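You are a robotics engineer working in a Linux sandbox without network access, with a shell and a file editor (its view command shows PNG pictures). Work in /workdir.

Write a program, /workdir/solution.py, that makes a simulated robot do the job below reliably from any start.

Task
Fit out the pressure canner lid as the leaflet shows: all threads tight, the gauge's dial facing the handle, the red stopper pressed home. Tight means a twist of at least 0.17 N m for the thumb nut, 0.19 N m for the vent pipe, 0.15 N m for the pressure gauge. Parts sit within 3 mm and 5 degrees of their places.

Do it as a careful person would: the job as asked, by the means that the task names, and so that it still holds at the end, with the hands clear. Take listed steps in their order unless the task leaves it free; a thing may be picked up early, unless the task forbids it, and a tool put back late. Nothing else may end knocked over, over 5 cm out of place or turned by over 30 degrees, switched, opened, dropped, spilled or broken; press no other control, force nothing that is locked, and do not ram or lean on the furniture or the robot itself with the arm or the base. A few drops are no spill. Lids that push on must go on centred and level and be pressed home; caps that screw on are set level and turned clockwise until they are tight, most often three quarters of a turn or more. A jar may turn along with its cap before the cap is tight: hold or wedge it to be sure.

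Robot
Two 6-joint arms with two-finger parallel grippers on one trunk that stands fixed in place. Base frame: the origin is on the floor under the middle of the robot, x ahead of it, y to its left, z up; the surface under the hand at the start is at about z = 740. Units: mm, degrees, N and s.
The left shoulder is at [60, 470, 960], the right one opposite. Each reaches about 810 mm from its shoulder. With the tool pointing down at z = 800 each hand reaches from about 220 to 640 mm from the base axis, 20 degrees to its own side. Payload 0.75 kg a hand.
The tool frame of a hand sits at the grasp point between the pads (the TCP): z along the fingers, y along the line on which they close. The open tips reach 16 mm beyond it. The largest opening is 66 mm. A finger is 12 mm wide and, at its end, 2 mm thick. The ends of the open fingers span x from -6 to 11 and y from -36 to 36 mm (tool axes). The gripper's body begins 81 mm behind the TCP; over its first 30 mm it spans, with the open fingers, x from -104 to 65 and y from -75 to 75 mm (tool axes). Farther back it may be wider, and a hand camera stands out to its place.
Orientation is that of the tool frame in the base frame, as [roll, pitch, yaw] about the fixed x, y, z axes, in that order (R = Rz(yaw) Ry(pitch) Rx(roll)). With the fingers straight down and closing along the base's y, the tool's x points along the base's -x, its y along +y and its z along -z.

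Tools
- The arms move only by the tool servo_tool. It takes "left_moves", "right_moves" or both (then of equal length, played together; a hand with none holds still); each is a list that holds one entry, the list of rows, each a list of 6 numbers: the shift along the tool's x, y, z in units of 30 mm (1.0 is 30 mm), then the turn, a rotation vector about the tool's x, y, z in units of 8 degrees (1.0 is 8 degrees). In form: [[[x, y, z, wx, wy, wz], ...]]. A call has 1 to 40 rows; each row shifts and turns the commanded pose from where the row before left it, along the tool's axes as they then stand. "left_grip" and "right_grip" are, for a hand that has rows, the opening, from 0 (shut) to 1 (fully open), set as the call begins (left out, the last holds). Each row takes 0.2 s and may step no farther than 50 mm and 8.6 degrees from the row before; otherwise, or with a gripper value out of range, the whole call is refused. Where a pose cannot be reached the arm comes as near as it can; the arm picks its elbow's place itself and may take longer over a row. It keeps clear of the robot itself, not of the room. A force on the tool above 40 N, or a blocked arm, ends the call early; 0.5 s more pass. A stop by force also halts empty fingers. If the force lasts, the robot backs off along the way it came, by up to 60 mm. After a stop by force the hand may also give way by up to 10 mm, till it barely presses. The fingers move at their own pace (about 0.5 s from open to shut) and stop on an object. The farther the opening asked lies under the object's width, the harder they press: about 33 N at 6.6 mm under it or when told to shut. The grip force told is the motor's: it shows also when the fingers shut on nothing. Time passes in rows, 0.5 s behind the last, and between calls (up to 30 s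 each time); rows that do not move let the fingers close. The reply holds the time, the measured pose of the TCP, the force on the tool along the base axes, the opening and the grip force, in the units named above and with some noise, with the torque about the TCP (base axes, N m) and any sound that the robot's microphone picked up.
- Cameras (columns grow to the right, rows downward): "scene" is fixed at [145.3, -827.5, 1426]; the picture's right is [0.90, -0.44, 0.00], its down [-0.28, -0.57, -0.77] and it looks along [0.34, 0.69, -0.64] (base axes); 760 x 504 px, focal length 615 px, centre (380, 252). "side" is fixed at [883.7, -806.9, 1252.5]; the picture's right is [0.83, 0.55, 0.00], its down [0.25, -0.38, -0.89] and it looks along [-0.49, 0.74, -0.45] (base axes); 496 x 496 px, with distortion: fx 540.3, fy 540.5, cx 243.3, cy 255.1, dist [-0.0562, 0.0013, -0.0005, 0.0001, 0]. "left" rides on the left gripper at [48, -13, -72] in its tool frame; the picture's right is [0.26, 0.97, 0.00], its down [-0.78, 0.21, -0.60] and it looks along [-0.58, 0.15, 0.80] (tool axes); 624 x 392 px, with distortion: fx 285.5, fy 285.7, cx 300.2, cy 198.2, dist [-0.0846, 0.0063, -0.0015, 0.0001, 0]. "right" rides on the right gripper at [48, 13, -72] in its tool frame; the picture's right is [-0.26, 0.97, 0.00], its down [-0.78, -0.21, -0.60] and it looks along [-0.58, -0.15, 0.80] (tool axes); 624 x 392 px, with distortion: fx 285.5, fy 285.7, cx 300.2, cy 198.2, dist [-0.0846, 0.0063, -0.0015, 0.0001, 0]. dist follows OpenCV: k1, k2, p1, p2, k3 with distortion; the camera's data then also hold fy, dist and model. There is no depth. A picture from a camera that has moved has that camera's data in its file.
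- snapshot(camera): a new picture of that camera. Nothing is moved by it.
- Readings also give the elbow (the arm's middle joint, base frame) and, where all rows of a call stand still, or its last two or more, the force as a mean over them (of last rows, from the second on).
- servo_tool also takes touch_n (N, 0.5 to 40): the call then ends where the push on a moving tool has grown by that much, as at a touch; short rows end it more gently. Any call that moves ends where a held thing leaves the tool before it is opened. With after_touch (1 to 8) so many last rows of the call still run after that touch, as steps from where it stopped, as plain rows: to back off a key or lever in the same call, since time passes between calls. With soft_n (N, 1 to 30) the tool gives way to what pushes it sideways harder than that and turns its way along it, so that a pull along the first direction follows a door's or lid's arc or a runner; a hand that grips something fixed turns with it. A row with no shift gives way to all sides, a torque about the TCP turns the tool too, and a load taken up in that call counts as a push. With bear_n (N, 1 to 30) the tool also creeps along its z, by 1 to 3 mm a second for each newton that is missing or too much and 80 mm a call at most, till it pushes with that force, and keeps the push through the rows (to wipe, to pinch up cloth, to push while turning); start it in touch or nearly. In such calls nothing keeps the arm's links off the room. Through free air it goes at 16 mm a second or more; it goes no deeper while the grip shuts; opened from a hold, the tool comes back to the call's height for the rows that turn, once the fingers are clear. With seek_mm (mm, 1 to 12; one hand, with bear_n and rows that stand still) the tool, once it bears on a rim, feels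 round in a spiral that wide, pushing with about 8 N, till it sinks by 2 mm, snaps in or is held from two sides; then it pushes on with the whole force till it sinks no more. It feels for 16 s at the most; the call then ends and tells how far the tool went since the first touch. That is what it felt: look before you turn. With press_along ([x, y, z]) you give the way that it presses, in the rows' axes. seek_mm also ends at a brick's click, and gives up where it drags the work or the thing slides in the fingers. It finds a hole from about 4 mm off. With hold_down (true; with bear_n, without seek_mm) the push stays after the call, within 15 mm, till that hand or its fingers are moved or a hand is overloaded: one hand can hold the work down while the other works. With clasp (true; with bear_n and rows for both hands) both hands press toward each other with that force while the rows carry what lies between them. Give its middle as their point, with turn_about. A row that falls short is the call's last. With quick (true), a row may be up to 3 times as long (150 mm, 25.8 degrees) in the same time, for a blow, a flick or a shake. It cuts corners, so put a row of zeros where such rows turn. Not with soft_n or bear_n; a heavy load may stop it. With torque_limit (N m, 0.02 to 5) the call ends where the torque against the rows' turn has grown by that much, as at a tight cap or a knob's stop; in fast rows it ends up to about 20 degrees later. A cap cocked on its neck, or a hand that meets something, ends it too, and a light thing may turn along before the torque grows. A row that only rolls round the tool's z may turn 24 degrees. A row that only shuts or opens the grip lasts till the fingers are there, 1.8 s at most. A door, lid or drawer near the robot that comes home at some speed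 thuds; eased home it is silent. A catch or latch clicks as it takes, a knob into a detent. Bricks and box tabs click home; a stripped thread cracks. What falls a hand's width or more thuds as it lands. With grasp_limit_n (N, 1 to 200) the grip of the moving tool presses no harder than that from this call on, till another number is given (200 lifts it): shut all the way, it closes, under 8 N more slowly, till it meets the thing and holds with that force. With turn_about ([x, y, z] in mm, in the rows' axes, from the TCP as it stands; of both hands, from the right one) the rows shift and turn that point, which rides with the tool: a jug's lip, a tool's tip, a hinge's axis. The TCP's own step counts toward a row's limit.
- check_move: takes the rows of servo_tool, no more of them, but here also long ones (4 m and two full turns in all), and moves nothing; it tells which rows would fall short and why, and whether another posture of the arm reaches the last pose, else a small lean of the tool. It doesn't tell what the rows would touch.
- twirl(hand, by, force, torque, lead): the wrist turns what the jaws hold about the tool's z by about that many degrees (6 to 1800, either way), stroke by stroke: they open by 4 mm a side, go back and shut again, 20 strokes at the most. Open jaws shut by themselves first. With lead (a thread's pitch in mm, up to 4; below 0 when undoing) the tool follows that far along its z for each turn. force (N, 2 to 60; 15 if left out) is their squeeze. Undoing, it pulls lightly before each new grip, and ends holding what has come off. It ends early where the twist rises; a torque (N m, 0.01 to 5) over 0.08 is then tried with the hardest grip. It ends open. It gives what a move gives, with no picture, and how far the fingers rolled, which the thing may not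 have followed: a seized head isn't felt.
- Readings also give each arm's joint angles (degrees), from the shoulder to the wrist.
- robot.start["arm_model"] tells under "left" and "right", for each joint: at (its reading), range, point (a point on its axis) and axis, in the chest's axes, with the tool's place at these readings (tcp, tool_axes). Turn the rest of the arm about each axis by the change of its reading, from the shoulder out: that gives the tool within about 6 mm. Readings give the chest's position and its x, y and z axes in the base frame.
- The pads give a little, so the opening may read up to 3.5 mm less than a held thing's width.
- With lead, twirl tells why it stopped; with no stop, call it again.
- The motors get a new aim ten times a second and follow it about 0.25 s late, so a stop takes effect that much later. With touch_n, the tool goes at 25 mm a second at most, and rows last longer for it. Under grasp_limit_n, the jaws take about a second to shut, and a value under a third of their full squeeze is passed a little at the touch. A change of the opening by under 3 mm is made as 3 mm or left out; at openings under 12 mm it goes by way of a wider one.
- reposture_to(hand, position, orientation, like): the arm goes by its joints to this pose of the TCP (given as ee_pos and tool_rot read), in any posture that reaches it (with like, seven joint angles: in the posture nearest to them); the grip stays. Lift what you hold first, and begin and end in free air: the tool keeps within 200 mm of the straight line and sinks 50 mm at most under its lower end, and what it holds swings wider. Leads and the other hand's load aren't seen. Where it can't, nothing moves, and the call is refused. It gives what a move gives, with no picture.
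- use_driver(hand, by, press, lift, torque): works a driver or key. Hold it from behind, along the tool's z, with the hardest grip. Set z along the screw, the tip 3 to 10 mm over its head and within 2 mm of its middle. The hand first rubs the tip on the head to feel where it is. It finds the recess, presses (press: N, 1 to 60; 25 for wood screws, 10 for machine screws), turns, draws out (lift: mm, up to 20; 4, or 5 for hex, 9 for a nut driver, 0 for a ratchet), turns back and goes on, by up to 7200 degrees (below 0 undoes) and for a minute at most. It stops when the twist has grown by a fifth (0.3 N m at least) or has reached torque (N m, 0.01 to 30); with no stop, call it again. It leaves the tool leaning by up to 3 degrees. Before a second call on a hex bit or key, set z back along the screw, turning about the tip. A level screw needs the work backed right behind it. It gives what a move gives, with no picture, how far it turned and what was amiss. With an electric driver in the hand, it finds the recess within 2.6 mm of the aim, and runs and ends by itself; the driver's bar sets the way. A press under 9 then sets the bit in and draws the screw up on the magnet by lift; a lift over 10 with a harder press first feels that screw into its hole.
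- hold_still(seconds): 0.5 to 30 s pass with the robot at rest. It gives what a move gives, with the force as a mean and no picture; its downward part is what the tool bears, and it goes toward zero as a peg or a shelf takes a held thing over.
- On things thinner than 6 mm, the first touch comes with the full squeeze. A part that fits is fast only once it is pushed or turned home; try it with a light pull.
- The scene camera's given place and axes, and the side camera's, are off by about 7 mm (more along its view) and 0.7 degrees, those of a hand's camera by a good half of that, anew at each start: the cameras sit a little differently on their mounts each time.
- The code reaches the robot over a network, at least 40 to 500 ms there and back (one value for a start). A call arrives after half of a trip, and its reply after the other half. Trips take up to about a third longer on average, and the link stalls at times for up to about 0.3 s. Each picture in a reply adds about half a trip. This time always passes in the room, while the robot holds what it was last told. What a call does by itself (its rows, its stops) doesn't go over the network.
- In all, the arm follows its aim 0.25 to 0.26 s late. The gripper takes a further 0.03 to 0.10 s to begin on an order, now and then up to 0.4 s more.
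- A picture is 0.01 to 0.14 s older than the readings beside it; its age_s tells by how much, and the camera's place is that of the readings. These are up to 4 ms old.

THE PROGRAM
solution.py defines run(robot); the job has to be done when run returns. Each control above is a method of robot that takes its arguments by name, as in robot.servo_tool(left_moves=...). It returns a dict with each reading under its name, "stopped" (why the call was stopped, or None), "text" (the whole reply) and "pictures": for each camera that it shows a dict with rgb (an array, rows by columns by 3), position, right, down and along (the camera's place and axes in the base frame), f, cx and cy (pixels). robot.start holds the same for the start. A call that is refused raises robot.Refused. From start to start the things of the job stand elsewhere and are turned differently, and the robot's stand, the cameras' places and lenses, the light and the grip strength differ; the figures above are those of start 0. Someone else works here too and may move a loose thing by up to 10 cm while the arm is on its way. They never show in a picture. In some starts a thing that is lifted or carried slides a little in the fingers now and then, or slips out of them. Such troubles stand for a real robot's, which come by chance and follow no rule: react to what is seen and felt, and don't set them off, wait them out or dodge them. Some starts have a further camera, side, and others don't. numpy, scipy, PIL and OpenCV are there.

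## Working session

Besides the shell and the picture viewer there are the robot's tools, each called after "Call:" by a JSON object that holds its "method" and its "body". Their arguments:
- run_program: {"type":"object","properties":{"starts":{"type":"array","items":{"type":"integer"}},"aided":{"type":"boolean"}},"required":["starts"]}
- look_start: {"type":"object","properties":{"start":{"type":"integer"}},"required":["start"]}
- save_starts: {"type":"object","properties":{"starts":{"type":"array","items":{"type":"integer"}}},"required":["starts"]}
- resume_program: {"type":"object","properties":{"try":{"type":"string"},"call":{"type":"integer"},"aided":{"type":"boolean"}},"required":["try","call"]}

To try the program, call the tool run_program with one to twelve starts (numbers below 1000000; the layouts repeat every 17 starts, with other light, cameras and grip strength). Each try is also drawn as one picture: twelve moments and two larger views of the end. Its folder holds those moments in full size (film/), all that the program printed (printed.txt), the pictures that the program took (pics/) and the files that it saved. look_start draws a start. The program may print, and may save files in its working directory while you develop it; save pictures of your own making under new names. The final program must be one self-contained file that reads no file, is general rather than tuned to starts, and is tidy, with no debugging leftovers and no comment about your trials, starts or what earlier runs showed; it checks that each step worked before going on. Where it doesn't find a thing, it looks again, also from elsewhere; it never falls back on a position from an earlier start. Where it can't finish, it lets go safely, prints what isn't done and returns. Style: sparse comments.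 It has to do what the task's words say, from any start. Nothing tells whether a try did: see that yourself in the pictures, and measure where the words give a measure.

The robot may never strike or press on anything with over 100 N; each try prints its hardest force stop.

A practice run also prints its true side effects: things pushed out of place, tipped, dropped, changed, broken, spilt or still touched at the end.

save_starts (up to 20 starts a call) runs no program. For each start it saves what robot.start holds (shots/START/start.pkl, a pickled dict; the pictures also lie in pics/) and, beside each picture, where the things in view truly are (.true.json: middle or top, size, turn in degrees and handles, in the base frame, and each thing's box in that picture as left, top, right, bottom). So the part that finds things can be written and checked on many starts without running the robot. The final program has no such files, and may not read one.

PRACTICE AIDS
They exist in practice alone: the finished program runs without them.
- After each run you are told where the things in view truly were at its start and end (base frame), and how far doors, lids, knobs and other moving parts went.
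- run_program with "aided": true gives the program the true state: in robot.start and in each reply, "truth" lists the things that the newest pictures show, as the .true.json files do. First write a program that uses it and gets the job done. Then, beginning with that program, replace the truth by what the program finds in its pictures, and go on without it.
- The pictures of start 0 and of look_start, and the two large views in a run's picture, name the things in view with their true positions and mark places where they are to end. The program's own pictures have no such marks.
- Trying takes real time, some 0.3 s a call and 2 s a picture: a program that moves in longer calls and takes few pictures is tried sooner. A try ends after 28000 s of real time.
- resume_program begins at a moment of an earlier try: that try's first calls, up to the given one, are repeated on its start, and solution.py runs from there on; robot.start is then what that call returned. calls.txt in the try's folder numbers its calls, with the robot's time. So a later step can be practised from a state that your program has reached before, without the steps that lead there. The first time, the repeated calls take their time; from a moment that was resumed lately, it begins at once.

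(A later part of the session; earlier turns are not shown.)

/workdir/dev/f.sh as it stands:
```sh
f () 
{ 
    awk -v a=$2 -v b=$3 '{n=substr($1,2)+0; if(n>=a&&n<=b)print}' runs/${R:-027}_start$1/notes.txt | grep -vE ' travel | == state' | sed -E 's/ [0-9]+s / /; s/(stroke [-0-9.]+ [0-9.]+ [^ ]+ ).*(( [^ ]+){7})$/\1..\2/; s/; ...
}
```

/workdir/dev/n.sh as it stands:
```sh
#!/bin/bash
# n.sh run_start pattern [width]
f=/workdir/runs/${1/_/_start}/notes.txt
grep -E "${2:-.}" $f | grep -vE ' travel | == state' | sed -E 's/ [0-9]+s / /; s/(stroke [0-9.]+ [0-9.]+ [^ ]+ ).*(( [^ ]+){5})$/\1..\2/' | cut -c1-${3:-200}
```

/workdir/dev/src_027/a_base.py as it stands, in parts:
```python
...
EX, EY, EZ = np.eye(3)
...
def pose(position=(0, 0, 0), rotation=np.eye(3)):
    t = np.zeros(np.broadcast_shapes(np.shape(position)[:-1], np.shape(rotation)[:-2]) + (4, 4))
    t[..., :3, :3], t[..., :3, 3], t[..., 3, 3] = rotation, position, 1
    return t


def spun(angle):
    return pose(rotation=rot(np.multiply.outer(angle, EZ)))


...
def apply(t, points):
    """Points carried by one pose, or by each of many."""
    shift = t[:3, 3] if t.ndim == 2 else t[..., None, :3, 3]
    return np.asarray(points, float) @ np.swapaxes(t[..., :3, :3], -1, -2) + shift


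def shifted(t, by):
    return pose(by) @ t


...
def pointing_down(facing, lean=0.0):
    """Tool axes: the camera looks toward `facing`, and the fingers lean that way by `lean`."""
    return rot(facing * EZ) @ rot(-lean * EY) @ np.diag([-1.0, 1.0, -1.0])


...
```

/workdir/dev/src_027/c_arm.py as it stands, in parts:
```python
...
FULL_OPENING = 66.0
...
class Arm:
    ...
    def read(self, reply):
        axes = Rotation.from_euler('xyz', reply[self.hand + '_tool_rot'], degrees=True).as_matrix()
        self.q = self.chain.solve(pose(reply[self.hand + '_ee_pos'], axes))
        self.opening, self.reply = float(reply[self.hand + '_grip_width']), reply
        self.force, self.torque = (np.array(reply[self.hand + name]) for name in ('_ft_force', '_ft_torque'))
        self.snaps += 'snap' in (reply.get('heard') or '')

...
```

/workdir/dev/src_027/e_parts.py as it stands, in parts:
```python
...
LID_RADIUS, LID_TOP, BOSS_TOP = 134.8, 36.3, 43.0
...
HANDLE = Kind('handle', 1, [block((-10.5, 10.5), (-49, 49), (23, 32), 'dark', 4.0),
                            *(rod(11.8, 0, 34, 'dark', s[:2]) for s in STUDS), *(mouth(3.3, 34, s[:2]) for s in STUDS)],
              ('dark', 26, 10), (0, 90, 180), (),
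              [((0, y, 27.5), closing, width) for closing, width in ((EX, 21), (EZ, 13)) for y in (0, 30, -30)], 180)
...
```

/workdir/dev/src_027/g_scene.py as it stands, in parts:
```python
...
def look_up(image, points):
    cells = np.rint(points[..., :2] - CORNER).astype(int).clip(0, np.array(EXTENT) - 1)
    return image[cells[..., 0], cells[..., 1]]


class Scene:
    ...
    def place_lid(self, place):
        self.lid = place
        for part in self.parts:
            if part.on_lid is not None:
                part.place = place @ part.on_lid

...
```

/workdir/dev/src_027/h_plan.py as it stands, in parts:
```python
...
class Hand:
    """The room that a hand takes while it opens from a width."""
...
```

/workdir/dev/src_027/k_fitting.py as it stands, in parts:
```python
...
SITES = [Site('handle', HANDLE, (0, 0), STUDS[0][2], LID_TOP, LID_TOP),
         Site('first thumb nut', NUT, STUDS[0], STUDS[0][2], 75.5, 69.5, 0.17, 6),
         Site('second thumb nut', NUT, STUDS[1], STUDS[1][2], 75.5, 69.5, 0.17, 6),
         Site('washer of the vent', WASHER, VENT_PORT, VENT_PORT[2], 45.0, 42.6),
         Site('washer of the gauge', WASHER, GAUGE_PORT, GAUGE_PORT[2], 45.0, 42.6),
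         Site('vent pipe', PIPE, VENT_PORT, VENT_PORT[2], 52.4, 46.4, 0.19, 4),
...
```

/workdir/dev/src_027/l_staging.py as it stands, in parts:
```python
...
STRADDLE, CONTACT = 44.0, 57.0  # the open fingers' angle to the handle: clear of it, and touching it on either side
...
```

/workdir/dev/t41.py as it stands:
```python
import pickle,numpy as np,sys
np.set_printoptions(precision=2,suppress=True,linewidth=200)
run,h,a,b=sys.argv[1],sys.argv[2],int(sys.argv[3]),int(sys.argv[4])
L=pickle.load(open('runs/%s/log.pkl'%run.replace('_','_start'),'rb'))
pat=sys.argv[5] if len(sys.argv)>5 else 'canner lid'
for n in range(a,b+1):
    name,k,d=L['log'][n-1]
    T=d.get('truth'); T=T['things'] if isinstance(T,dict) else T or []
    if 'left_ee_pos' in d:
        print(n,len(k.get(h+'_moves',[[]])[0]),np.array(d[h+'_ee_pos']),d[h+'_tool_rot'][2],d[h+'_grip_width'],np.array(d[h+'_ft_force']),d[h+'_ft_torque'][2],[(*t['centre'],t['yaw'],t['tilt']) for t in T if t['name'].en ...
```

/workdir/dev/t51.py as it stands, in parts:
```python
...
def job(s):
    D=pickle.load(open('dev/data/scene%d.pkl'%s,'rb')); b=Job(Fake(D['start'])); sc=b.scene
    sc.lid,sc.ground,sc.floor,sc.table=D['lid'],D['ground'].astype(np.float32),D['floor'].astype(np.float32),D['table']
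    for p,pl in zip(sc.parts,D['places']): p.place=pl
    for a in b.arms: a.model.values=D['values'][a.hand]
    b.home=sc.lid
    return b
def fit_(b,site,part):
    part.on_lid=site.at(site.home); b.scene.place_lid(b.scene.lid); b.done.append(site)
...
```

```bash
cd /workdir; grep -E ' stroke ' runs/027_start8/notes.txt | sed -n '29,42p' | cut -c1-700; python3 dev/t41.py 027_8 right 793 803 pipe
```

```text
#992 1968s stroke -0.76 53.80 322:0.06 278:0.06 233:0.06 187:0.06
#1010 2004s stroke -1.36 53.40 143:0.03 98:0.04 53:0.11 16:0.23 14:0.18 12:0.26 10:0.27 9:0.28
#1022 2025s stroke -0.36 53.80 5:0.31 3:0.30
793 1 [444.1 -75.1 805.5] 17.6 23.9 [-6.3 -7.6  2.4] 0.01 [(446.0, -73.0, 808.0, 47.0, 0)] 
794 2 [445.2 -74.9 805.6] 7.7 23.4 [-6.2 -8.3  1.1] 0.13 [(446.0, -73.0, 808.0, 47.0, 0)] 
795 2 [446.1 -75.2 805.4] -4.0 23.6 [-1.  -2.2  1.3] 0.37 [(446.0, -73.0, 808.0, 47.0, 0)] 
796 7 [446.5 -75.4 805.4] -6.9 23.6 [-10.  -10.9   1. ] 0.3 [(446.0, -73.0, 808.0, 46.0, 0)] 
797 7 [446.7 -75.1 805.5] -8.8 23.6 [-4.5 -6.5  0.4] 0.29 [(446.0, -73.0, 808.0, 46.0, 0)] 
798 7 [447.  -75.3 805.5] -11.0 23.8 [-5.5 -7.6 -0.7] 0.29 [(446.0, -73.0, 808.0, 45.0, 0)] 
799 7 [447.8 -75.7 805.4] -14.0 23.4 [-7.7 -8.2  0.1] 0.16 [(446.0, -73.0, 808.0, 45.0, 0)] 
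800 7 [448.4 -76.3 805.4] -16.6 23.2 [8.6 6.3 3.3] 0.07 [(446.0, -73.0, 808.0, 45.0, 0)] 
801 3 [451.  -80.4 805.2] -36.8 20.9 [-1.6 -5.2  3.6] -0.12 [(446.0, -73.0, 808.0, 45.0, 0)] 
802 4 [455.1 -87.6 804.5] -60.3 0.0 [3.7 2.8 1. ] 0.02 [(447.0, -69.0, 808.0, 47.0, 0)] 
803 0 [455.1 -87.7 804.5] -60.3 0.0 [2.8 2.1 0.6] 0.04 [(447.0, -69.0, 808.0, 47.0, 0)] 
```

```bash
cd /workdir; . dev/f.sh; f 10 955 1300 200 | grep -vE ' (hold|lid|sees|shut|locate|last look|  down|insert) ' | head -70; dev/n.sh 027_10 'stage|drag'; for s in 2 3 4 6 8 9 12; do dev/n.sh 027_$s ' press ' | tail -2 | tr '\n' ' '; echo; done
```

```text
#960 pick stopper left 1.96 (0, 0, 13.5) lean 29.45 30.00
#970 direct left 0.91 28.66
#984   on [-0.9 -0.2 -0.1] 0.43 -45.19
#995 EXAMINE stopper 1.66 [0.3 0.2 2.1] 0.73 -45.97
#995 press way right (300, 12)
#1005 press 5 [0.9 -1.7 -0.1] [4.3 3.7 7.8]
#1006 press 10 [0.9 -1.7 -0.3] [9.9 9.3 14.6]
#1007 press 15 [0.8 -1.8 -0.3] [8.6 8.6 18.3]
#1008 press 19 [0.9 -1.8 -0.4] [14.4 16.6 22.2]
#1009 press 22 [0.8 -1.9 -0.5] [0.7 0.3 23.9]
#1010 !! stopped in row 2 (right hand): the force on the tool passed its limit at 40 N (the readings are from after the stop) 
#1010 TROUBLE stopped in row 2 (right hand): the force on the tool passed its limit at 40 N (the readings are from after the stop)
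#1017 STEP stopper
#1023 EXAMINE stopper 1.28 [0.9 -0.6 1.6] 1.08 -46.47
#1023 press way right (150, -12)
#1032 press 5 [-1.0 -0.6 -0.3] [3.3 3.7 7.6]
#1033 press 10 [-1.5 -1.4 -1.0] [8.8 10.1 15.6]
#1034 !! None heard: snap
#1034 press 15 [-1.4 -0.9 -1.4] [0.6 2.2 18.3]
#1042 EXAMINE stopper 1.37 [0.8 -0.3 0.9] 1.75 -46.06
#1042 STEP regulator
#1042 stage 98 11.17 6.57 [-30.0 0.0] -61.62
#1050 drag right -3.72 1.00 15.00
#1061   slid [-40.7 11.1 -0.2] 0.50 4.26 21.20 [-15.4 -10.6 0.1]
#1062   slid [-25.2 4.2 -0.2] 1.01 3.90 21.20 [-17.4 -11.9 0.8]
#1063   slid [-15.2 3.7 -0.2] 1.72 4.43 21.20 [-21.1 -15.3 4.1]
#1064   slid [-0.6 0.4 -0.2] 1.81 4.31 21.20 [-19.6 -12.5 0.7]
#1079 pick regulator right 0.08 (0, 0, 22) lean 0.14 0.00
#1088 direct right 0.08 0.61
#1103   on [-0.2 -0.1 -0.3] 0.32 -44.15
#1112 EXAMINE regulator 0.99 [0.0 -0.1 0.4] 0.12 -44.25
#1112 STEP first weight ring
#1112 stage 86 6.57 6.57 [-32.6 3.3] -58.67
#1118 pick weight ring right 0.15 (0, 0, 6) lean 0.43 0.00
#1127 direct right 0.05 0.34
#1145   on [-0.9 0.5 -1.1] 0.26 -59.95
#1154 EXAMINE first weight ring 1.31 [-1.1 0.1 0.6] 0.30 -61.55
#1154 STEP second weight ring
#1154 stage 86 11.00 11.00 [-33.1 3.0] -58.54
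#1160 pick weight ring right 0.69 (0, 0, 6) lean 0.74 0.00
#1169 direct right 0.45 0.50
#1182   on [-0.1 -0.2 -1.1] 0.17 30.18
#1191 EXAMINE second weight ring 1.11 [-0.5 -0.2 0.4] 0.22 30.85
#141 stage 86 55.92 31.27 [-90.0 20.0] -60.00
#147 drag right -3.36 1.00 15.00
#176 drag left -3.79 1.00 0.00
#383 stage 98 30.75 30.75 [-89.8 19.1] -61.14
#554 stage 98 29.42 29.42 [-89.5 18.9] -60.82
#593 stage 98 29.38 29.38 [-89.3 19.1] -61.01
#636 stage 98 28.27 28.27 [-88.5 19.0] -61.01
#773 stage 98 20.53 20.53 [-88.3 19.9] -61.64
#954 stage 98 13.28 13.28 [-89.0 19.2] -61.45
#1042 stage 98 11.17 6.57 [-30.0 0.0] -61.62
#1050 drag right -3.72 1.00 15.00
#1112 stage 86 6.57 6.57 [-32.6 3.3] -58.67
#1154 stage 86 11.00 11.00 [-33.1 3.0] -58.54
#1102 press way right (0, 0) #1114 press 5 [-0.7 0.9 -0.9] [3.5 5.5 10.7] 
#1091 press 10 [1.3 1.0 -0.6] [5.0 6.0 16.3] #1092 press 15 [1.1 0.2 -1.4] [1.9 0.4 21.4] 
#957 press 5 [1.1 -1.2 0.7] [6.7 9.2 12.7] #958 press 10 [0.5 -0.7 0.2] [2.1 3.6 17.2] 
#1055 press 5 [-0.5 -0.4 1.7] [0.6 1.5 9.2] #1056 press 10 [-0.9 -1.0 0.7] [-4.2 -3.3 11.9] 
#1147 press 10 [0.7 0.8 1.0] [1.9 3.3 16.5] #1148 press 15 [0.3 0.9 0.2] [4.1 7.2 20.3] 
#1270 press 5 [0.8 0.1 0.2] [0.1 -1.1 9.3] #1271 press 10 [0.2 -0.1 -0.6] [-1.0 -1.2 12.8] 
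#1507 press 15 [0.8 0.3 0.8] [-1.6 6.0 20.0] #1508 press 19 [0.7 0.6 -0.5] [1.4 -2.7 26.4] 
```

```bash
cd /workdir; cat src/h_plan.py
```

```text
# ---------------------------------------------------------------- choosing grasps

PAD = 1.5
BODY = [block((-108, 70), (-80, 80), (-115, -76), spacing=14), block((32, 66), (-30, 30), (-80, -57), spacing=10),
        rod(50, -250, -115, sides=8, spacing=30)]
PALM = np.array(list(itertools.product(range(-95, 60, 15), range(-60, 61, 15), [-76])))
PASSING, SET_DOWN = 6.0, 5.0


@functools.lru_cache(None)
class Hand:
    """The room that a hand takes while it opens from a width."""

    def __init__(self, width):
        self.width, self.opening = width, min(width + 12, FULL_OPENING)
        self.shape = fingers(width, self.opening - width) + BODY
        self.points = np.vstack([edge_points(self.shape), PALM])

    def gap_to(self, other, tools):
        """The gap to another hand, for each of its poses in this hand's frame."""
        return np.minimum(gap(self.shape, apply(tools, other.points[::2])), gap(other.shape, apply(inverse(tools), self.points[::2])))


class Relief:
    """Tells how much room there is over a height map."""

    def __init__(self, heights):
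        self.tight, self.loose = (cv2.dilate(np.float32(heights), np.uint8(disc(r))) for r in (1.5, 5.5))
        self.wide = cv2.dilate(self.loose, np.ones((21, 21), np.uint8))

    def room(self, tools, points, margin='loose'):
        points = apply(tools, points)
        return (points[..., 2] - look_up(getattr(self, margin), points)).min(-1)

    def cost(self, tools, points):
        tight, loose = self.room(tools, points, 'tight'), self.room(tools, points)
        return np.where(tight < -0.7, np.inf, 0.5 * (2 - tight).clip(0) + 0.2 * (1 - loose).clip(0, 10))


class Grasp:
    """A way to hold a part, but for the spins that leave the part the same."""

    def __init__(self, hold, rank, side, lean, shallow):
        self.middle, closing, width = hold
        depth = (4.5, 10.5)[shallow] if width > 50 else (10.5, 13.5)[shallow]
        axes = rot(90 * EY) @ pointing_down(-side, lean) if closing[2] else pointing_down(heading(closing) - side, lean)
        self.tool, self.lean = pose(self.middle, axes) @ pose([-PAD, 0, -depth]), round(angle_between(axes[:, 2], -EZ))
        self.hand, self.side, self.screws = Hand(width), side, rank == 0 and lean == 0
        self.cost = 0.3 * rank + 0.9 * shallow


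@functools.lru_cache(None)
def grasps(kind):
    every = [Grasp(hold, rank, side, lean, shallow) for rank, hold in enumerate(kind.holds)
             for side in ((90, -90) if kind is GAUGE else (90,)) for lean in range(-180, 180, 15) for shallow in (0, 1)]
    return [g for g in every if gap(Hand(g.hand.width + 2).shape, apply(inverse(g.tool), kind.points)) > -0.3]


def passing_costs(kind, tool, hand):
    """For a hand that holds a part at this tool pose: the cost of each grasp of the other hand, and its pose."""
    quarters = kind.spins[::6] if kind.round else kind.spins
    if kind.round:
        quarters = spun(heading(tool[:3, 1]) - 90) @ quarters
    costs, poses = [], []
    for grasp in grasps(kind):
        tools, cost = quarters @ grasp.tool, np.full(len(quarters), np.inf)
        apart = tools[:, :3, 2] @ tool[:3, 2] < 0.3
        if apart.any():
            room = hand.gap_to(grasp.hand, inverse(tool) @ tools[apart])
            cost[apart] = np.where(room < 1.5, np.inf, PASSING + grasp.cost + 8 / room.clip(1, 12))
        costs.append(cost.min())
        poses.append(tools[cost.argmin()])
    return np.array(costs), poses


@functools.lru_cache(None)
def passing_table(kind):
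    return np.array([passing_costs(kind, grasp.tool, grasp.hand)[0] for grasp in grasps(kind)])


def passed_on(kind, costs, times, crossing):
    """The least cost of each grasp of each arm, where the part may be taken anew so many times: from the other hand
    or, a nut, after it has been stood on something; `crossing` is the added cost of a spot that both arms reach."""
    stands = np.array([0 if kind is NUT and grasp.lean <= 45 else np.inf for grasp in grasps(kind)])
    for _ in range(times):
        costs = {arm: np.min([own, (passing_table(kind) + other).min(1),
                              SET_DOWN + stands + min((own + stands).min(), (other + stands).min() + crossing)], 0)
                 for (arm, own), other in zip(costs.items(), reversed(costs.values()))}
    return costs


def reach_costs(arm, tools):
    """What speaks against each pose: lean, and the joints' ends, there and a little higher."""
    lean = np.degrees(np.arccos((-tools[..., 2, 2]).clip(-1, 1)))
    cost, some = np.full(lean.shape, np.inf), lean < 58
    if some.any():
        cost[some] = 2 * (arm.model.strain(tools[some]) + arm.model.strain(shifted(tools[some], 40 * EZ))) + (lean[some] / 30) ** 2
    return cost


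def pose_costs(arm, tools, hand, relief):
    """The same, with the things in the way."""
    cost = reach_costs(arm, tools)
    some = np.isfinite(cost)
    if some.any():
        cost[some] += relief.cost(tools[some], hand.points)
    return cost


def stroke_costs(arm, tools):
    """What speaks against poses that leave the wrist little room to start a thread."""
    return (-30 - arm.side * arm.chain.solve(tools)[..., 5]).clip(0) / 12


def goal_costs(arm, tools, hand, relief, threaded):
    return pose_costs(arm, tools, hand, relief) + threaded * stroke_costs(arm, tools)


def overhead_costs(arm, points):
    """The cost of bringing a hand straight down on each point."""
    return reach_costs(arm, pose(points)[:, None] @ spun(np.arange(0.0, 360, 60)) @ pose(rotation=pointing_down(0))).min(1)


def level_frame(kind, place):
    """The pose of a part, a round one spun so that its y axis is level."""
    return pose(place[:3, 3], frame_along(place[:3, 2], EZ if tilt(place) % 180 > 3 else EX)) if kind.round else place


def pick_options(arm, part, relief, banks=(0, 6, -6, 12, -12, 17, -17)):
    """For each grasp: its least cost, and the tool's pose. The handle may be taken askew, by one of the banks."""
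    place, costs, poses = level_frame(part.kind, part.place), [], []
    banks = np.array(banks if part.kind is HANDLE else [0])
    for grasp in grasps(part.kind):
        askew = pose(grasp.middle, rot(np.outer(banks, EY))) @ pose(-np.array(grasp.middle))
        tools = place @ part.kind.spins[:, None] @ askew @ grasp.tool
        cost = pose_costs(arm, tools, grasp.hand, relief) + grasp.cost + np.abs(banks) / 3
        costs.append(cost.min())
        poses.append(tools.reshape(-1, 4, 4)[cost.argmin()])
    return np.array(costs), poses


def delivery_costs(arms, kind, goals, threaded, relief):
    """For each grasp of each arm, the cost of bringing a part to the best of its goals."""
    return {arm: np.array([goal_costs(arm, goals @ g.tool, g.hand, relief, threaded).min() if g.screws or not threaded
                           else np.inf for g in grasps(kind)]) for arm in arms}


def meeting(part, taker, taken, hands, lid, relief):
    """The pose of a held part at which the other arm can best take it; `taken` is that tool's pose on the part."""
    giver, given = part.arm, inverse(part.in_hand)
    turns = np.array(list(itertools.product((0, -25, 25), (0, -25, 25), range(0, 360, 20))), float)
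    ways = (rot(turns[:, :1] * EZ) @ rot(turns[:, 1:2] * EX) @ frame_along(giver.side * EY) @ rot(turns[:, 2:] * EZ)
            @ frame_along(taken[:3, 2] - given[:3, 2]).T)
    spots = np.array([[max(lid[0, 3] + ahead, 380), lid[1, 3] / 2, z] for ahead in (0, -50) for z in (860, 890, 920, 950, 990)])
    places = (pose(spots[:, None], ways) @ pose(-part.kind.middle)).reshape(-1, 4, 4)
    cost = places[:, 2, 3] / 60 + 2 * (places @ taken @ taker.model.mount())[:, 2, 2].clip(-0.3)
    for arm, grip, hand in zip((giver, taker), (given, taken), hands):
        for back in (0, 90):
            tools = places @ grip @ pose(-back * EZ)
            cost += 2 * arm.model.strain(tools)
            some = np.isfinite(cost)
            cost[some] += np.where(relief.room(tools[some], hand.points[::3]) < 20, np.inf, 0)
    return places[cost.argmin()] if np.isfinite(cost.min()) else None


def viewpoint(arms, point, relief, earlier, far=False):
    """An arm and a tool pose from which to see a point well, and from another side than the earlier views."""
    turns = np.array([pointing_down(facing, lean) for facing in range(0, 360, 20) for lean in (0, 18, 36)])
    spots = np.array([[-8, 0, 60], [-25, 0, 90], [-70, 0, 110], [-130, 0, 150]])[2 * far:]
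    tools = (pose(point, turns)[:, None] @ pose(-spots)).reshape(-1, 4, 4)
    costs, clear = [], np.clip((look_up(relief.loose, point) - point[2]) / 0.7, 28, 70)
    for arm in arms:
        sight = (tools @ arm.model.mount())[:, :3, 3] - point
        line = point + unit(sight)[:, None] * np.arange(clear, 130, 3)[:, None]
        cost = (2 * arm.model.strain(tools) + np.linalg.norm(sight, axis=1) / 40 + 8 * np.abs(unit(sight)[:, 2] - 0.78)
                + np.abs(arm.chain.solve(tools) - arm.q).max(1) / 150 + 5 * (line[..., 2] < look_up(relief.loose, line)).any(1))
        for view in earlier:
            alike = unit(sight) @ unit(view.eye - point)
            cost += 12 * (alike - 0.6).clip(0) + 6 * (alike > 0.97) + 1.5 * (view.model is not arm.model)
        costs.append(np.where(relief.room(tools, Hand(FULL_OPENING).points[::2]) < 15, np.inf, cost))
    if not np.isfinite(np.min(costs)):
        raise Trouble('no camera can get a look there')
    which, best = np.unravel_index(np.argmin(costs), np.shape(costs))
    return arms[which], tools[best]
```

```bash
cd /workdir; cat dev/t51.py; cat dev/lib.py; cat src/e_parts.py; cat src/g_scene.py
```

```text
exec(open('/workdir/dev/lib.py').read())
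import re
def note(*a): pass
class Fake:
    def __init__(s,start): s.start=start
def job(s):
    D=pickle.load(open('dev/data/scene%d.pkl'%s,'rb')); b=Job(Fake(D['start'])); sc=b.scene
    sc.lid,sc.ground,sc.floor,sc.table=D['lid'],D['ground'].astype(np.float32),D['floor'].astype(np.float32),D['table']
    for p,pl in zip(sc.parts,D['places']): p.place=pl
    for a in b.arms: a.model.values=D['values'][a.hand]
    b.home=sc.lid
    return b
def fit_(b,site,part):
    part.on_lid=site.at(site.home); b.scene.place_lid(b.scene.lid); b.done.append(site)
if __name__=='__main__':
  for s in map(int,sys.argv[1:]):
    for spin in (1,):
        b=job(s); o='%2d lid %4.0f %4.0f %4.0f '%(s,*b.home[:2,3],heading(b.home[:3,0])) if spin else ' '*21; tot=0
        if not spin: b.turning_costs=lambda lids: np.full(len(lids),9.)
        def mv(goal,*a):
            global o; sh,tu=lid_move(b.home,goal); o+=' <%.0f,%.0f,%.0f>'%(*sh[:2],tu); b.scene.place_lid(goal)
        b.move_lid=mv
        while len(b.done)<len(SITES):
            w=b.work_left(); site,part=w[0]
            if b.done: b.stage(w,b.home)
            c=b.site_costs(site,part,b.scene.lid[None])[0]; tot+=c; o+=' %s%.0f'%(site.kind.name.split()[-1][0],c)
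            fit_(b,site,part)
        print(o,'= %.0f'%tot,flush=True)
        if not re.search(r',-?[1-9]\d+>',o): break
import glob,sys,pickle,time,os
sys.path.insert(0,'/workdir/dev')
from mont import mont
exec(compile(''.join(open(f).read() for f in sorted(glob.glob('/workdir/src/*.py'))),'/tmp/all.py','exec'))
open('/tmp/all.py','w').write(''.join(open(f).read() for f in sorted(glob.glob('/workdir/src/*.py'))))
def note(*a): pass
def keep(*a): pass
np.set_printoptions(precision=2,suppress=True,linewidth=220)
def rpy(a): return Rotation.from_euler('xyz',a,degrees=True).as_matrix()
def load(run,models=None,only=None):
    """views (in order) and the log"""
    if not run.startswith('runs/'): run=sorted(glob.glob('/workdir/runs/%s*'%run))[0]
    L=pickle.load(open(run+'/log.pkl','rb'))
    pngs=[f for f in sorted(glob.glob(run+'/pics/*.png'),key=lambda f:int(os.path.basename(f).split('_')[0])) if not os.path.basename(f).startswith('000')]
    models=models or {h:ArmModel(h) for h in HANDS}
    V=[];last=L['start'];k=0
    for n,(name,kw,d) in enumerate(L['log']):
        if 'left_ee_pos' in d: last=d
        for c,p in d['pictures'].items():
            f=pngs[k];k+=1; assert c in f
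            if c in HANDS and (only is None or only(n+1)):
                p=dict(p,rgb=cv2.imread(f)[...,::-1].copy()); v=View(p,models[c],last[c+'_grip_width']); v.call=n+1; v.file=f; v.truth=d.get('truth'); V.append(v)
    return V,L,models
def load5():
    V,L,mod=load('005'); c=pickle.load(open('/workdir/dev/cal_7.pkl','rb'))
    for h in HANDS: mod[h].values=c[h].copy()
    for v in V: v.update()
    return V,L,mod
def tri(obs):
    rays=np.array([v.rays([p])[0] for v,p in obs]);eyes=np.array([v.eye for v,p in obs])
    A=np.eye(3)-rays[:,:,None]*rays[:,None]; x=np.linalg.solve(A.sum(0),np.einsum('nij,nj->i',A,eyes))
    return x,np.array([norm(v.project(x)-p) for v,p in obs])
def crop(v,p,half,size=300,lines=(),up=True):
    """magnified crop about the 3D point p, half = half width in mm"""
    c=v.project(p); d=(np.asarray(p)-v.eye)@v.camera[:3,2]; h=half*285/max(d,1); s=size/(2*h)
    M=np.array([[s,0,size/2-s*c[0]],[0,s,size/2-s*c[1]]])
    if up: M=np.array([[-1,0,size-1],[0,-1,size-1]])@np.vstack([M,[0,0,1]])
    im=cv2.warpAffine(v.rgb[...,::-1],M,(size,size),flags=cv2.INTER_CUBIC)
    for pts,col in lines:
        if len(pts)==0: continue
        u=(v.project(pts) if np.shape(pts)[-1]==3 else np.asarray(pts))@M[:,:2].T+M[:,2]
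        for x in u.reshape(-1,2):
            if np.abs(x).max()<5000: cv2.circle(im,tuple(np.round(x*8).astype(int).tolist()),6,col,-1,cv2.LINE_AA,3)
    return im
def label(im,t): cv2.putText(im,str(t),(3,14),0,0.5,(0,0,255),1,cv2.LINE_AA); return im
def measure(build,p,T,views,reaches=(5,4,3,2,2,1.5,1.5),spread=(5,5,5,5,5,.01),out=None,half=30,centre=(0,0,0),pw=0.3,size=300):
    from scipy.spatial import cKDTree
    p=np.array(p,float); T0=T.copy()
    def edges(p,T):
        sh=build(p)
        for v in views:
            P,t,o,own=outline(sh,apply(inverse(T),v.eye)); P=apply(T,P); u=v.project(P)
            yield v,u,unit((v.project(P+0.1*t@T[:3,:3].T)-u)[:,::-1]*[1,-1])
    mv=lambda T,x: pose(T[:3,3]+x[:3],rot(x[3:6])@T[:3,:3])
    for reach in reaches:
        obs=[];idx=[]
        for v,u,n in edges(p,T):
            ok=v.shows(u); u=u[ok];n=n[ok]
            if len(u)<3: obs.append(np.zeros((0,2))); continue
            st=np.arange(-reach,reach+.01,0.1); S=edge_strength(v,u,n,st); b=(S*np.exp(-(st/reach/2)**2)).argmax(1); g=(S.max(1)>5)&(b>0)&(b<len(st)-1)
            obs.append((u+st[b][:,None]*n)[g])
        def res(x):
            o=[]
            for (v,u,n),ob in zip(edges(p+x[6:],mv(T,x)),obs):
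                j=cKDTree(u).query(ob)[1]; o.append(((ob-u[j])*n[j]).sum(1))
            return np.concatenate(o)
        x=np.zeros(6+len(p)); r=res(x); J=np.array([(res(x+0.02*e)-r)/0.02 for e in np.eye(len(x))]).T
        w=1/(1+(r/(reach/2))**2)**2*(np.abs(J).max(1)<8)
        Pr=np.diag(np.r_[1/np.square(spread),np.full(len(p),pw)])
        dr=np.r_[T[:3,3]-T0[:3,3],rotvec(T[:3,:3]@T0[:3,:3].T),np.zeros(len(p))]
        x=-np.linalg.solve(J.T@(w[:,None]*J)+Pr,J.T@(w*r)+Pr@dr); p=p+x[6:]; T=mv(T,x)
    print('med %.2f'%np.median(np.abs(r)),'p',p,'at',T[:3,3],'z',T[:3,2],'x',T[:3,0])
    return p,T,[crop(v,apply(T,centre),half,size,[(u,(255,0,255))]) for v,u,n in edges(p,T)]
import json
def layout(s):
    T={}
    for f in glob.glob(f'/workdir/shots/{s}/pics/*.true.json'):
        for t in json.load(open(f))['things']: T[(t['name'],tuple(t['centre']))]=t
    return [T[k] for k in sorted(T)]
def plot(series,w=900,h=240,title='',dots=True):
    im=np.full((h,w,3),255,np.uint8); X=np.concatenate([s[0] for s in series]);Y=np.concatenate([s[1] for s in series])
    x0,x1,y0,y1=X.min(),X.max(),Y.min(),Y.max(); px=lambda x,y:np.c_[30+(x-x0)/(x1-x0+1e-9)*(w-40),h-10-(y-y0)/(y1-y0+1e-9)*(h-20)].round().astype(np.int32)
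    st=10**np.floor(np.log10((y1-y0)/2+1e-9)); st*=5 if (y1-y0)/st>12 else 1
    for g in np.arange(np.ceil(y0/st),y1/st)*st:
        p=px(np.array([x0,x1]),np.array([g,g])); cv2.line(im,tuple(p[0].tolist()),tuple(p[1].tolist()),(225,225,225)); cv2.putText(im,'%g'%round(g,4),(0,int(p[0][1])),0,.33,(0,0,0))
    for (x,y),c in zip(series,[(200,0,0),(0,0,220),(0,150,0),(0,150,200),(150,0,150),(0,0,0)]*9):
        p=px(np.array(x),np.array(y)); cv2.polylines(im,[p],False,c,1,cv2.LINE_AA)
        if dots:
            for q in p: cv2.circle(im,tuple(q.tolist()),2,c,-1)
    cv2.putText(im,title,(40,12),0,.45,(0,0,0)); return im
def survey(s):
    V,L,mod=load(glob.glob('/workdir/runs/01[45]_start%d'%s)[0][9:]); V=[v for k,v in enumerate(V) if k%14 not in(0,4)]
    c=pickle.load(open('/workdir/dev/data/cal%d.pkl'%s,'rb'))
    for h in HANDS: mod[h].values=c['cal'][h].copy(); mod[h].camera_offset=c['off'][h]
    for v in V: v.update(); mask_fingers(v,5)
    for h in HANDS: mod[h].grey=middle_grey([v for v in V if v.model.hand==h])
    return V,L,mod,c['P']
KIND={'bridge handle':'handle','pressure gauge':'gauge','pressure regulator':'regulator','safety stopper':'stopper','sealing washer':'washer','thumb nut':'nut','vent pipe':'pipe','weight ring':'ring'}
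K=dict(handle=HANDLE,gauge=GAUGE,regulator=REGULATOR,stopper=STOPPER,washer=WASHER,nut=NUT,pipe=PIPE,ring=RING); SHAPES={k:v.shape for k,v in K.items()}
HEIGHT={k:max(s.corners[:,2].max() for s in sh) for k,sh in SHAPES.items()}
def restore(run,only=None):
    """views of a run with its calibration, and its stashed states as (call, tag, scene, state)"""
    V,L,mod=load(run.replace('_','_start'),None,only); S=[n for n in L['notes'] if n[1]=='state']; g=[n for n in L['notes'] if n[1]=='ground'][0]
    for h,a in zip(HANDS,S[0][3]['arms']): mod[h].values=a['values'].copy(); mod[h].camera_offset=a['off']; mod[h].grey=a['grey']
    for v in V: v.update(); mask_fingers(v,5)
    out=[]
    for n,_,tag,st in S:
        sc=Scene(); sc.lid=st['lid']; sc.ground=g[2].astype(np.float32); sc.table=g[3]; sc.floor=g[4].astype(np.float32) if len(g)>4 else np.where(sc.ground>sc.ground.min()+25,sc.ground.min(),sc.ground)
        for p,(pl,ol,arm,ih,w) in zip(sc.parts,st['parts']): p.place,p.on_lid,p.arm,p.in_hand=pl,ol,arm,ih
        out.append((n,tag,sc,st))
    return V,L,mod,out


# ---------------------------------------------------------------- the lid and its parts

# Each part's frame has its origin at the middle of its foot and z up, as it stands when fitted.
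# The lid's x axis points to the gauge's port, and the gauge's points away from its dial.
LID_RADIUS, LID_TOP, BOSS_TOP = 134.8, 36.3, 43.0
STUDS = [np.array([0.0, 58.0, 80.0]), np.array([0.0, -58.0, 80.0])]
GAUGE_PORT, VENT_PORT = np.array([76.0, 0.0, 55.5]), np.array([-72.0, 30.0, 55.5])
SAFETY_PORT = np.array([-66.0, -50.0, 46.0])
DIAL = (0, 0, 46.1)


def mouth(radius, z, at=(0, 0)):
    return rod(radius, z - 0.06, z + 0.06, None, at, sides=20)


def port(at):
    return [lathed([(14.7, LID_TOP), (13.3, BOSS_TOP)], 'steel', pose([*at[:2], 0])),
            lathed([(4.7, BOSS_TOP), (4.7, at[2] - 1), (4.0, at[2])], 'brass', pose([*at[:2], 0]), 20, 1.0)]


LID_BODY = [lathed([(LID_RADIUS, 0), (LID_RADIUS, 17.2), (107.2, LID_TOP)], 'steel', sides=120, spacing=50)]
LID_FITTINGS = [rod(12.9, LID_TOP, SAFETY_PORT[2], 'steel', SAFETY_PORT[:2]), mouth(5.8, SAFETY_PORT[2], SAFETY_PORT[:2]),
                *port(GAUGE_PORT), *port(VENT_PORT), *(rod(2.8, LID_TOP, s[2], 'steel', s[:2], sides=16) for s in STUDS)]
LID = LID_BODY + LID_FITTINGS

BOARD = [block((-150, 150), (-110, 110), (-10, 0), 'board', 8.0)]
WASHER_STANDS = np.array([[-30.0, 30.0, 7.0], [-30.0, -30.0, 7.0]])
WASHER_RACK = [block((x - 17, x + 17), (y - 5, y + 5), (0, z)) for x, y, z in WASHER_STANDS] + [rod(10, 0, 9, at=(-100, 40))]
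PEG = [rod(4.5, 0, 9, at=(95, -30))]


class Kind:
    """A kind of part.
    mark: a tone, and the height and size of a patch that has it.
    rests, leans: its tilts on level ground, and when it lies across a step.
    holds: where the fingers may close: middle, direction, width.
    symmetry: a turn about its axis that leaves it the same."""

    def __init__(self, name, count, shape, mark, rests, leans, holds, symmetry=15):
        self.name, self.count, self.shape, self.holds = name, count, shape, holds
        self.rests, self.leans = rests, leans
        self.tone, self.mark, self.patch = mark[0], np.array([0, 0, mark[1]], float), mark[2]
        self.sure = {'blue': 1.2, 'red': 1.1}.get(self.tone, 0.9)
        self.points, self.round = edge_points(shape), symmetry < 90
        self.height = self.points[:, 2].max()
        self.middle = self.height / 2 * EZ
        self.spins = spun(np.arange(0.0, 360, symmetry))
        self.flip = pose(self.height * EZ, rot(180 * EY))

    def attitudes(self, tilts, spins=(0,), coarse=1):
        arm = np.linalg.norm(self.points - self.mark, axis=1).max()
        headings = np.linspace(0, 360, int(max(arm / coarse, 10)), endpoint=False)
        return [rot(h * EZ) @ rot(t * EY) @ rot(s * EZ) for t in tilts for s in (spins if t % 180 else [0])
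                for h in (headings if t % 180 or not self.round else [0])]


HANDLE = Kind('handle', 1, [block((-10.5, 10.5), (-49, 49), (23, 32), 'dark', 4.0),
                            *(rod(11.8, 0, 34, 'dark', s[:2]) for s in STUDS), *(mouth(3.3, 34, s[:2]) for s in STUDS)],
              ('dark', 26, 10), (0, 90, 180), (),
              [((0, y, 27.5), closing, width) for closing, width in ((EX, 21), (EZ, 13)) for y in (0, 30, -30)], 180)
NUT = Kind('thumb nut', 2, [rod(12.25, 2.3, 14.7, 'brass'), rod(11.2, 0, 16, 'brass'), mouth(3.6, 0)],
           ('brass', 8, 7), (0, 90), (30,), [((0, 0, 8), EY, 24.4)])
WASHER = Kind('washer', 2, [rod(12.5, 0, 4, 'blue'), mouth(5.3, 0), mouth(5.3, 4)],
              ('blue', 3, 9), (0,), (25,), [((0, 0, 3), EY, 25)])
PIPE = Kind('vent pipe', 1, [rod(12.3, 0, 14.4, 'steel'), rod(4, 14.4, 43.5, 'steel', sides=20), mouth(6.0, 0)],
            ('steel', 10, 8), (0, 105), (88, 122), [((0, 0, 7.5), EY, 24.6)])
GAUGE = Kind('gauge', 1, [lathed([(26, -11.3), (28, -9.3), (28, 9.3), (26, 11.3)], 'steel', pose(DIAL, rot(90 * EY)), 48, 4.0),
                          lathed([(11.35, 0), (11.35, 14.4), (5.6, 20.5)], 'brass'), mouth(6.0, 0)],
             ('brass', 9, 7), (90,), (0,), [(DIAL, EY, 56), ((0, 0, 7), EY, 22.7), ((0, 0, 7), EX, 22.7)], 360)
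STOPPER = Kind('stopper', 1, [lathed([(10.3, 8), (10.3, 16.2), (5, 18)], 'red'), rod(5.3, 0, 8, 'red', sides=20)],
               ('red', 12, 7), (0, 90, 180), (30, 62), [((0, 0, 13.5), EY, 20.6)])
REGULATOR = Kind('regulator', 1, [rod(18.9, 0, 5, 'steel'), rod(9.4, 5, 28, 'steel'),
                                  lathed([(9, 28), (9, 42.5), (7, 46)], 'dark')],
                 ('dark', 37, 5), (0, 104), (15,), [((0, 0, 22), EY, 18.8)])
RING = Kind('weight ring', 2, [rod(21, 0, 10, 'brass', sides=48), mouth(10.6, 0), mouth(10.6, 10)],
            ('brass', 7, 14), (0,), (22,), [((0, 0, 6), EY, 42)])
KINDS = [HANDLE, GAUGE, RING, REGULATOR, NUT, WASHER, STOPPER, PIPE]


# ---------------------------------------------------------------- what lies where

class Part:
    """One part: where it is, the arm that holds it, and its pose in that hand or on the lid."""

    def __init__(self, kind):
        self.kind, self.place, self.on_lid = kind, None, None
        self.arm = self.in_hand = self.hand = self.down = None
        self.tries, self.to_go = 0, 0.0  # tries at putting it on; degrees until its thread should be tight

    @property
    def middle(self):
        return apply(self.place, self.kind.middle)


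def raised(heights, shape):
    """A height map of 1 mm cells with these solids on it."""
    heights = heights.copy()
    for solid in shape:
        low, high = (np.clip(c - CORNER, 0, EXTENT).astype(int)
                     for c in (solid.corners[:, :2].min(0), solid.corners[:, :2].max(0) + 2))
        window = np.s_[low[0]:high[0], low[1]:high[1]]
        heights[window] = np.maximum(heights[window], solid.top(*(np.mgrid[window] + CORNER[:, None, None])))
    return heights


def look_up(image, points):
    cells = np.rint(points[..., :2] - CORNER).astype(int).clip(0, np.array(EXTENT) - 1)
    return image[cells[..., 0], cells[..., 1]]


class Scene:
    """The table, the boards, the lid and the parts."""

    def __init__(self):
        self.parts = [Part(kind) for kind in KINDS for _ in range(kind.count)]
        self.lid = self.table = self.floor = None
        self.ground = np.full(EXTENT, TABLE_Z + 120, np.float32)

    def place_lid(self, place):
        self.lid = place
        for part in self.parts:
            if part.on_lid is not None:
                part.place = place @ part.on_lid

    def over_lid(self, place):
        return self.lid is not None and place is not None and norm((place - self.lid)[:2, 3]) < LID_RADIUS

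    def lid_shape(self, without=None):
        """The lid with what is on it, in its own frame."""
        return LID + [solid for part in self.parts if part.on_lid is not None and part is not without
                      for solid in moved(part.kind.shape, part.on_lid)]

    def loose_shape(self, without=None):
        return [solid for part in self.parts if part.place is not None and part.on_lid is None and not part.arm
                and part is not without for solid in moved(part.kind.shape, part.place)]

    def heights(self, without=None):
        if self.lid is None:
            return self.ground
        return raised(self.ground, moved(self.lid_shape(without), self.lid) + self.loose_shape(without))

    def read(self, views):
        """Finds everything that is neither held nor fitted in a set of views."""
        tones = votes(views, BOARD_Z - 2)
        self.place_lid(find_lid(views, tones, self.lid_shape()))
        boards = find_boards(views, tones) if self.table is None else []
        if self.table is None:
            self.map_ground(tones, boards)
        for part in self.parts:
            if part.on_lid is None and not part.arm:
                part.place = None
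        for kind in KINDS:
            self.find(kind, views)
        for board in boards:
            self.add_fixtures(board, tones)

    def bare(self):
        """The heights of what a part may lie on."""
        return raised(self.floor, moved(LID_BODY, self.lid))

    def map_ground(self, tones, boards):
        """The bare table, and the heights of what else stands on it: the white leaflet counts as a ramp."""
        level_z = np.mean([self.lid[2, 3]] + [board[2, 3] + TABLE_Z - BOARD_Z for board in boards])
        self.floor = raised(np.full(EXTENT, level_z, np.float32), [s for board in boards for s in moved(BOARD, board)])
        covered = self.bare()[::CELL, ::CELL] > level_z + 1
        known = ndimage.binary_opening((tones[TONE['table']] > 0.45) | ndimage.binary_dilation(covered, iterations=3), disc(3))
        known = ndimage.binary_propagation(covered, mask=known)
        hull = cv2.fillConvexPoly(np.zeros(known.shape, np.uint8), cv2.convexHull(np.argwhere(known)[:, ::-1].astype(np.int32)), 1)
        strange = ndimage.binary_opening(~known & (np.maximum.accumulate(known, 0) > 0), disc(12))
        white = strange & (ndimage.uniform_filter(tones[TONE['steel']], 9) > 0.4)
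        white = ndimage.binary_opening(white, disc(12))
        run = np.cumsum(strange & (np.maximum.accumulate(white, 0) > 0), 0) * CELL
        extra = np.maximum(1.45 * run + 15 * (run > 0), 65 * strange)
        self.ground = self.floor + np.kron(extra, np.ones((CELL, CELL))).astype(np.float32)
        self.table = (hull > 0) & ~strange

    def add_fixtures(self, board, tones):
        washers = np.array([p.place[:3, 3] for p in self.parts if p.kind is WASHER and p.place is not None] + [0 * EZ])
        ways = [board, board @ spun(180.0)]
        racks = [way for way in ways if np.linalg.norm(apply(way, WASHER_STANDS)[:, None] - washers, axis=2).min() < 6]
        plain = np.kron(tones[TONE['board']], np.ones((CELL, CELL)))
        pegs = min((moved(PEG, way) for way in ways), key=lambda peg: look_up(plain, edge_points(peg)).mean())
        self.ground = raised(self.ground, moved(WASHER_RACK, racks[0]) if racks else pegs)

    def find(self, kind, views, near=None):
        """Looks for the missing parts of a kind, anywhere or only near a point."""
        missing = [part for part in self.parts if part.kind is kind and part.place is None]
        if not missing:
            return
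        ground, others = self.bare()[::CELL, ::CELL], moved(self.lid_shape()[len(LID_BODY):], self.lid) + self.loose_shape()
        free = ndimage.binary_dilation(self.table, iterations=12) & (raised(0 * self.ground, others)[::CELL, ::CELL] == 0)
        cells = [cell for cell in patches(kind, ground, views, free) if near is None or norm(GRID[cell] - near[:2]) < 150]
        finds = []
        for rank, cell in enumerate(cells[:24 if near is None else 10]):
            place, score = search_part(kind, GRID[cell], ground[cell], views, near is not None and rank < 2)
            if score > 0.85 * kind.sure and gap(others, apply(place, [kind.middle, kind.mark])) > 0:
                finds.append((score, place))
            finds = [f for f in finds if not any(g[0] > f[0] and norm(apply(f[1] - g[1], kind.middle)) < 16 for g in finds)]
            if sum(score > kind.sure for score, _ in finds) >= len(missing):
                break
        for part, (score, place) in zip(missing, sorted(finds, key=lambda f: -f[0])):
            part.place = place
            note('found', kind.name, score, part.middle, tilt(place))
```

```bash
cd /workdir; cat > dev/t53.py <<'E'
exec(open('/workdir/dev/t51.py').read().split("if __name__")[0])
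b=job(10); sc=b.scene
sc.place_lid(shifted(b.home,np.array([-33,3,0.]))@spun(-58.0))
hand=Hand(FULL_OPENING); handle=next(p for p in sc.parts if p.kind is HANDLE)
for site in SITES:
    part=next(p for p in sc.parts if p.kind is site.kind and p.on_lid is None); fit_(b,site,part)
    relief=b.relief(handle); o=[]
    for way in (1,-1):
        for side in (0,180):
            g=sc.lid@spun(way*STRADDLE+side)@pose((LID_TOP + 34) * EZ, pointing_down(90)) @ pose(-2.3 * EX)
            P=apply(g,hand.points); r=P[:,2]-look_up(relief.tight,P); k=r.argmin()
            o.append('%+d/%d: %.1f at %s'%(way,side,r[k],hand.points[k].round()))
    print(site.name[:14].ljust(14),' | '.join(o))
E
python3 dev/t53.py; python3 dev/t51.py 0 1 2 3 4 5 6 7 8 9 10 11 12 13 14 15 16 2>&1 | cut -c1-200
```

```text
handle         +1/0: 18.3 at [ 4. 36. 16.] | +1/180: 18.3 at [  1. -36.  16.] | -1/0: 18.3 at [-3. 35. 16.] | -1/180: 18.3 at [ -3. -35.  16.]
first thumb nu +1/0: 18.3 at [ 4. 36. 16.] | +1/180: 18.3 at [  1. -36.  16.] | -1/0: 18.3 at [-3. 35. 16.] | -1/180: 18.3 at [ -3. -35.  16.]
second thumb n +1/0: 18.3 at [ 4. 36. 16.] | +1/180: 18.3 at [  1. -36.  16.] | -1/0: 18.3 at [-3. 35. 16.] | -1/180: 18.3 at [ -3. -35.  16.]
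washer of the  +1/0: 18.3 at [ 4. 36. 16.] | +1/180: 18.3 at [  1. -36.  16.] | -1/0: 18.3 at [-3. 35. 16.] | -1/180: 18.3 at [ -3. -35.  16.]
washer of the  +1/0: 18.3 at [ 4. 36. 16.] | +1/180: 18.3 at [  1. -36.  16.] | -1/0: 18.3 at [-3. 35. 16.] | -1/180: 18.3 at [ -3. -35.  16.]
vent pipe      +1/0: 18.3 at [ 4. 36. 16.] | +1/180: 18.3 at [  1. -36.  16.] | -1/0: 18.3 at [-3. 35. 16.] | -1/180: 18.3 at [ -3. -35.  16.]
gauge          +1/0: 18.3 at [ 4. 36. 16.] | +1/180: 18.3 at [  1. -36.  16.] | -1/0: 18.3 at [-3. 35. 16.] | -1/180: 18.3 at [ -3. -35.  16.]
stopper        +1/0: 18.3 at [ 4. 36. 16.] | +1/180: 18.3 at [  1. -36.  16.] | -1/0: 18.3 at [-3. 35. 16.] | -1/180: 18.3 at [ -3. -35.  16.]
regulator      +1/0: 18.3 at [ 4. 36. 16.] | +1/180: 18.3 at [  1. -36.  16.] | -1/0: 18.3 at [-3. 35. 16.] | -1/180: 18.3 at [ -3. -35.  16.]
first weight r +1/0: 18.3 at [ 4. 36. 16.] | +1/180: 18.3 at [  1. -36.  16.] | -1/0: 18.3 at [-3. 35. 16.] | -1/180: 18.3 at [ -3. -35.  16.]
second weight  +1/0: 18.3 at [ 4. 36. 16.] | +1/180: 18.3 at [  1. -36.  16.] | -1/0: 18.3 at [-3. 35. 16.] | -1/180: 17.1 at [-18. -52. -36.]
 0 lid  506 -107    3  h10 <-30,-20,0> n5 <-90,-20,0> n8 <-90,20,0> w1 w5 p8 g16 s2 <-30,0,0> r0 r0 r0 = 54
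 1 lid  404  -89   -2  h2 <-30,0,0> n7 n3 w0 <-30,0,120> w0 p8 g8 <-30,0,0> s1 r0 r0 r1 = 29
 2 lid  451   -9    0  h1 <-30,0,0> n2 <-30,0,150> n4 w0 w3 p8 g7 <-30,0,0> s0 r0 r1 r1 = 27
 3 lid  525   -2    4  h2 <-90,20,0> n1 <-90,20,-90> n0 w0 <-90,20,60> w0 p8 g7 s2 r0 <-30,0,60> r1 r1 = 22
 4 lid  448   46    3  h0 <-90,0,0> n0 n3 w0 w0 p9 g7 <-30,0,0> s0 r1 r1 r1 = 23
 5 lid  456  -49  -82  h16 <-90,40,0> n0 <-90,40,120> n0 w0 w0 p8 g9 s1 <-30,0,120> r1 r0 r0 = 35
 6 lid  490   -3    4  h9 <-90,40,120> n5 n2 w0 w1 p8 g8 <-90,40,0> s0 <-30,0,0> r0 r0 r1 = 35
 7 lid  406   19    0  h0 <-90,0,0> n1 n3 w0 w0 p8 g7 <-30,0,0> s7 r0 r0 r1 = 29
 8 lid  522  -12    1  h5 <-120,0,0> n4 <-120,0,150> n0 w0 w2 p8 g7 <-120,0,0> s0 r0 r0 r1 = 28
 9 lid  469  -55    0  h3 <-90,0,0> n6 n6 w0 w2 p8 g15 s1 <-30,0,0> r0 r0 r1 = 41
10 lid  489   -3  175  h9 <-90,20,-60> n0 n2 w0 w1 p8 g7 s2 <-30,0,-60> r0 r0 r1 = 30
11 lid  523  -97    0  h10 <-120,20,0> n5 n7 w0 w3 p8 g16 s2 <-30,0,0> r0 r0 r0 = 53
12 lid  453   -4   -1  h1 <-90,40,0> n0 n8 w0 w0 p9 g8 s0 <-30,0,0> r1 r0 r1 = 29
13 lid  398   61    1  h0 <-90,-20,0> n0 n1 w0 w0 p8 g7 s0 r0 r0 <-30,0,0> r1 = 19
14 lid  490   -1    1  h2 <-60,20,0> n3 <-60,20,-90> n0 w0 <-60,20,60> w0 p8 g8 <-60,20,0> s0 <-30,0,0> r0 r1 r1 = 24
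15 lid  450   83   -3  h0 <-30,0,90> n0 n1 w0 w0 p9 g7 s1 r0 r1 r1 = 22
16 lid  515   -3   -5  h5 <-90,20,0> n0 <-90,20,150> n1 w0 w2 p9 g7 <-90,20,0> s0 r1 r1 <-30,0,0> r1 = 28
```

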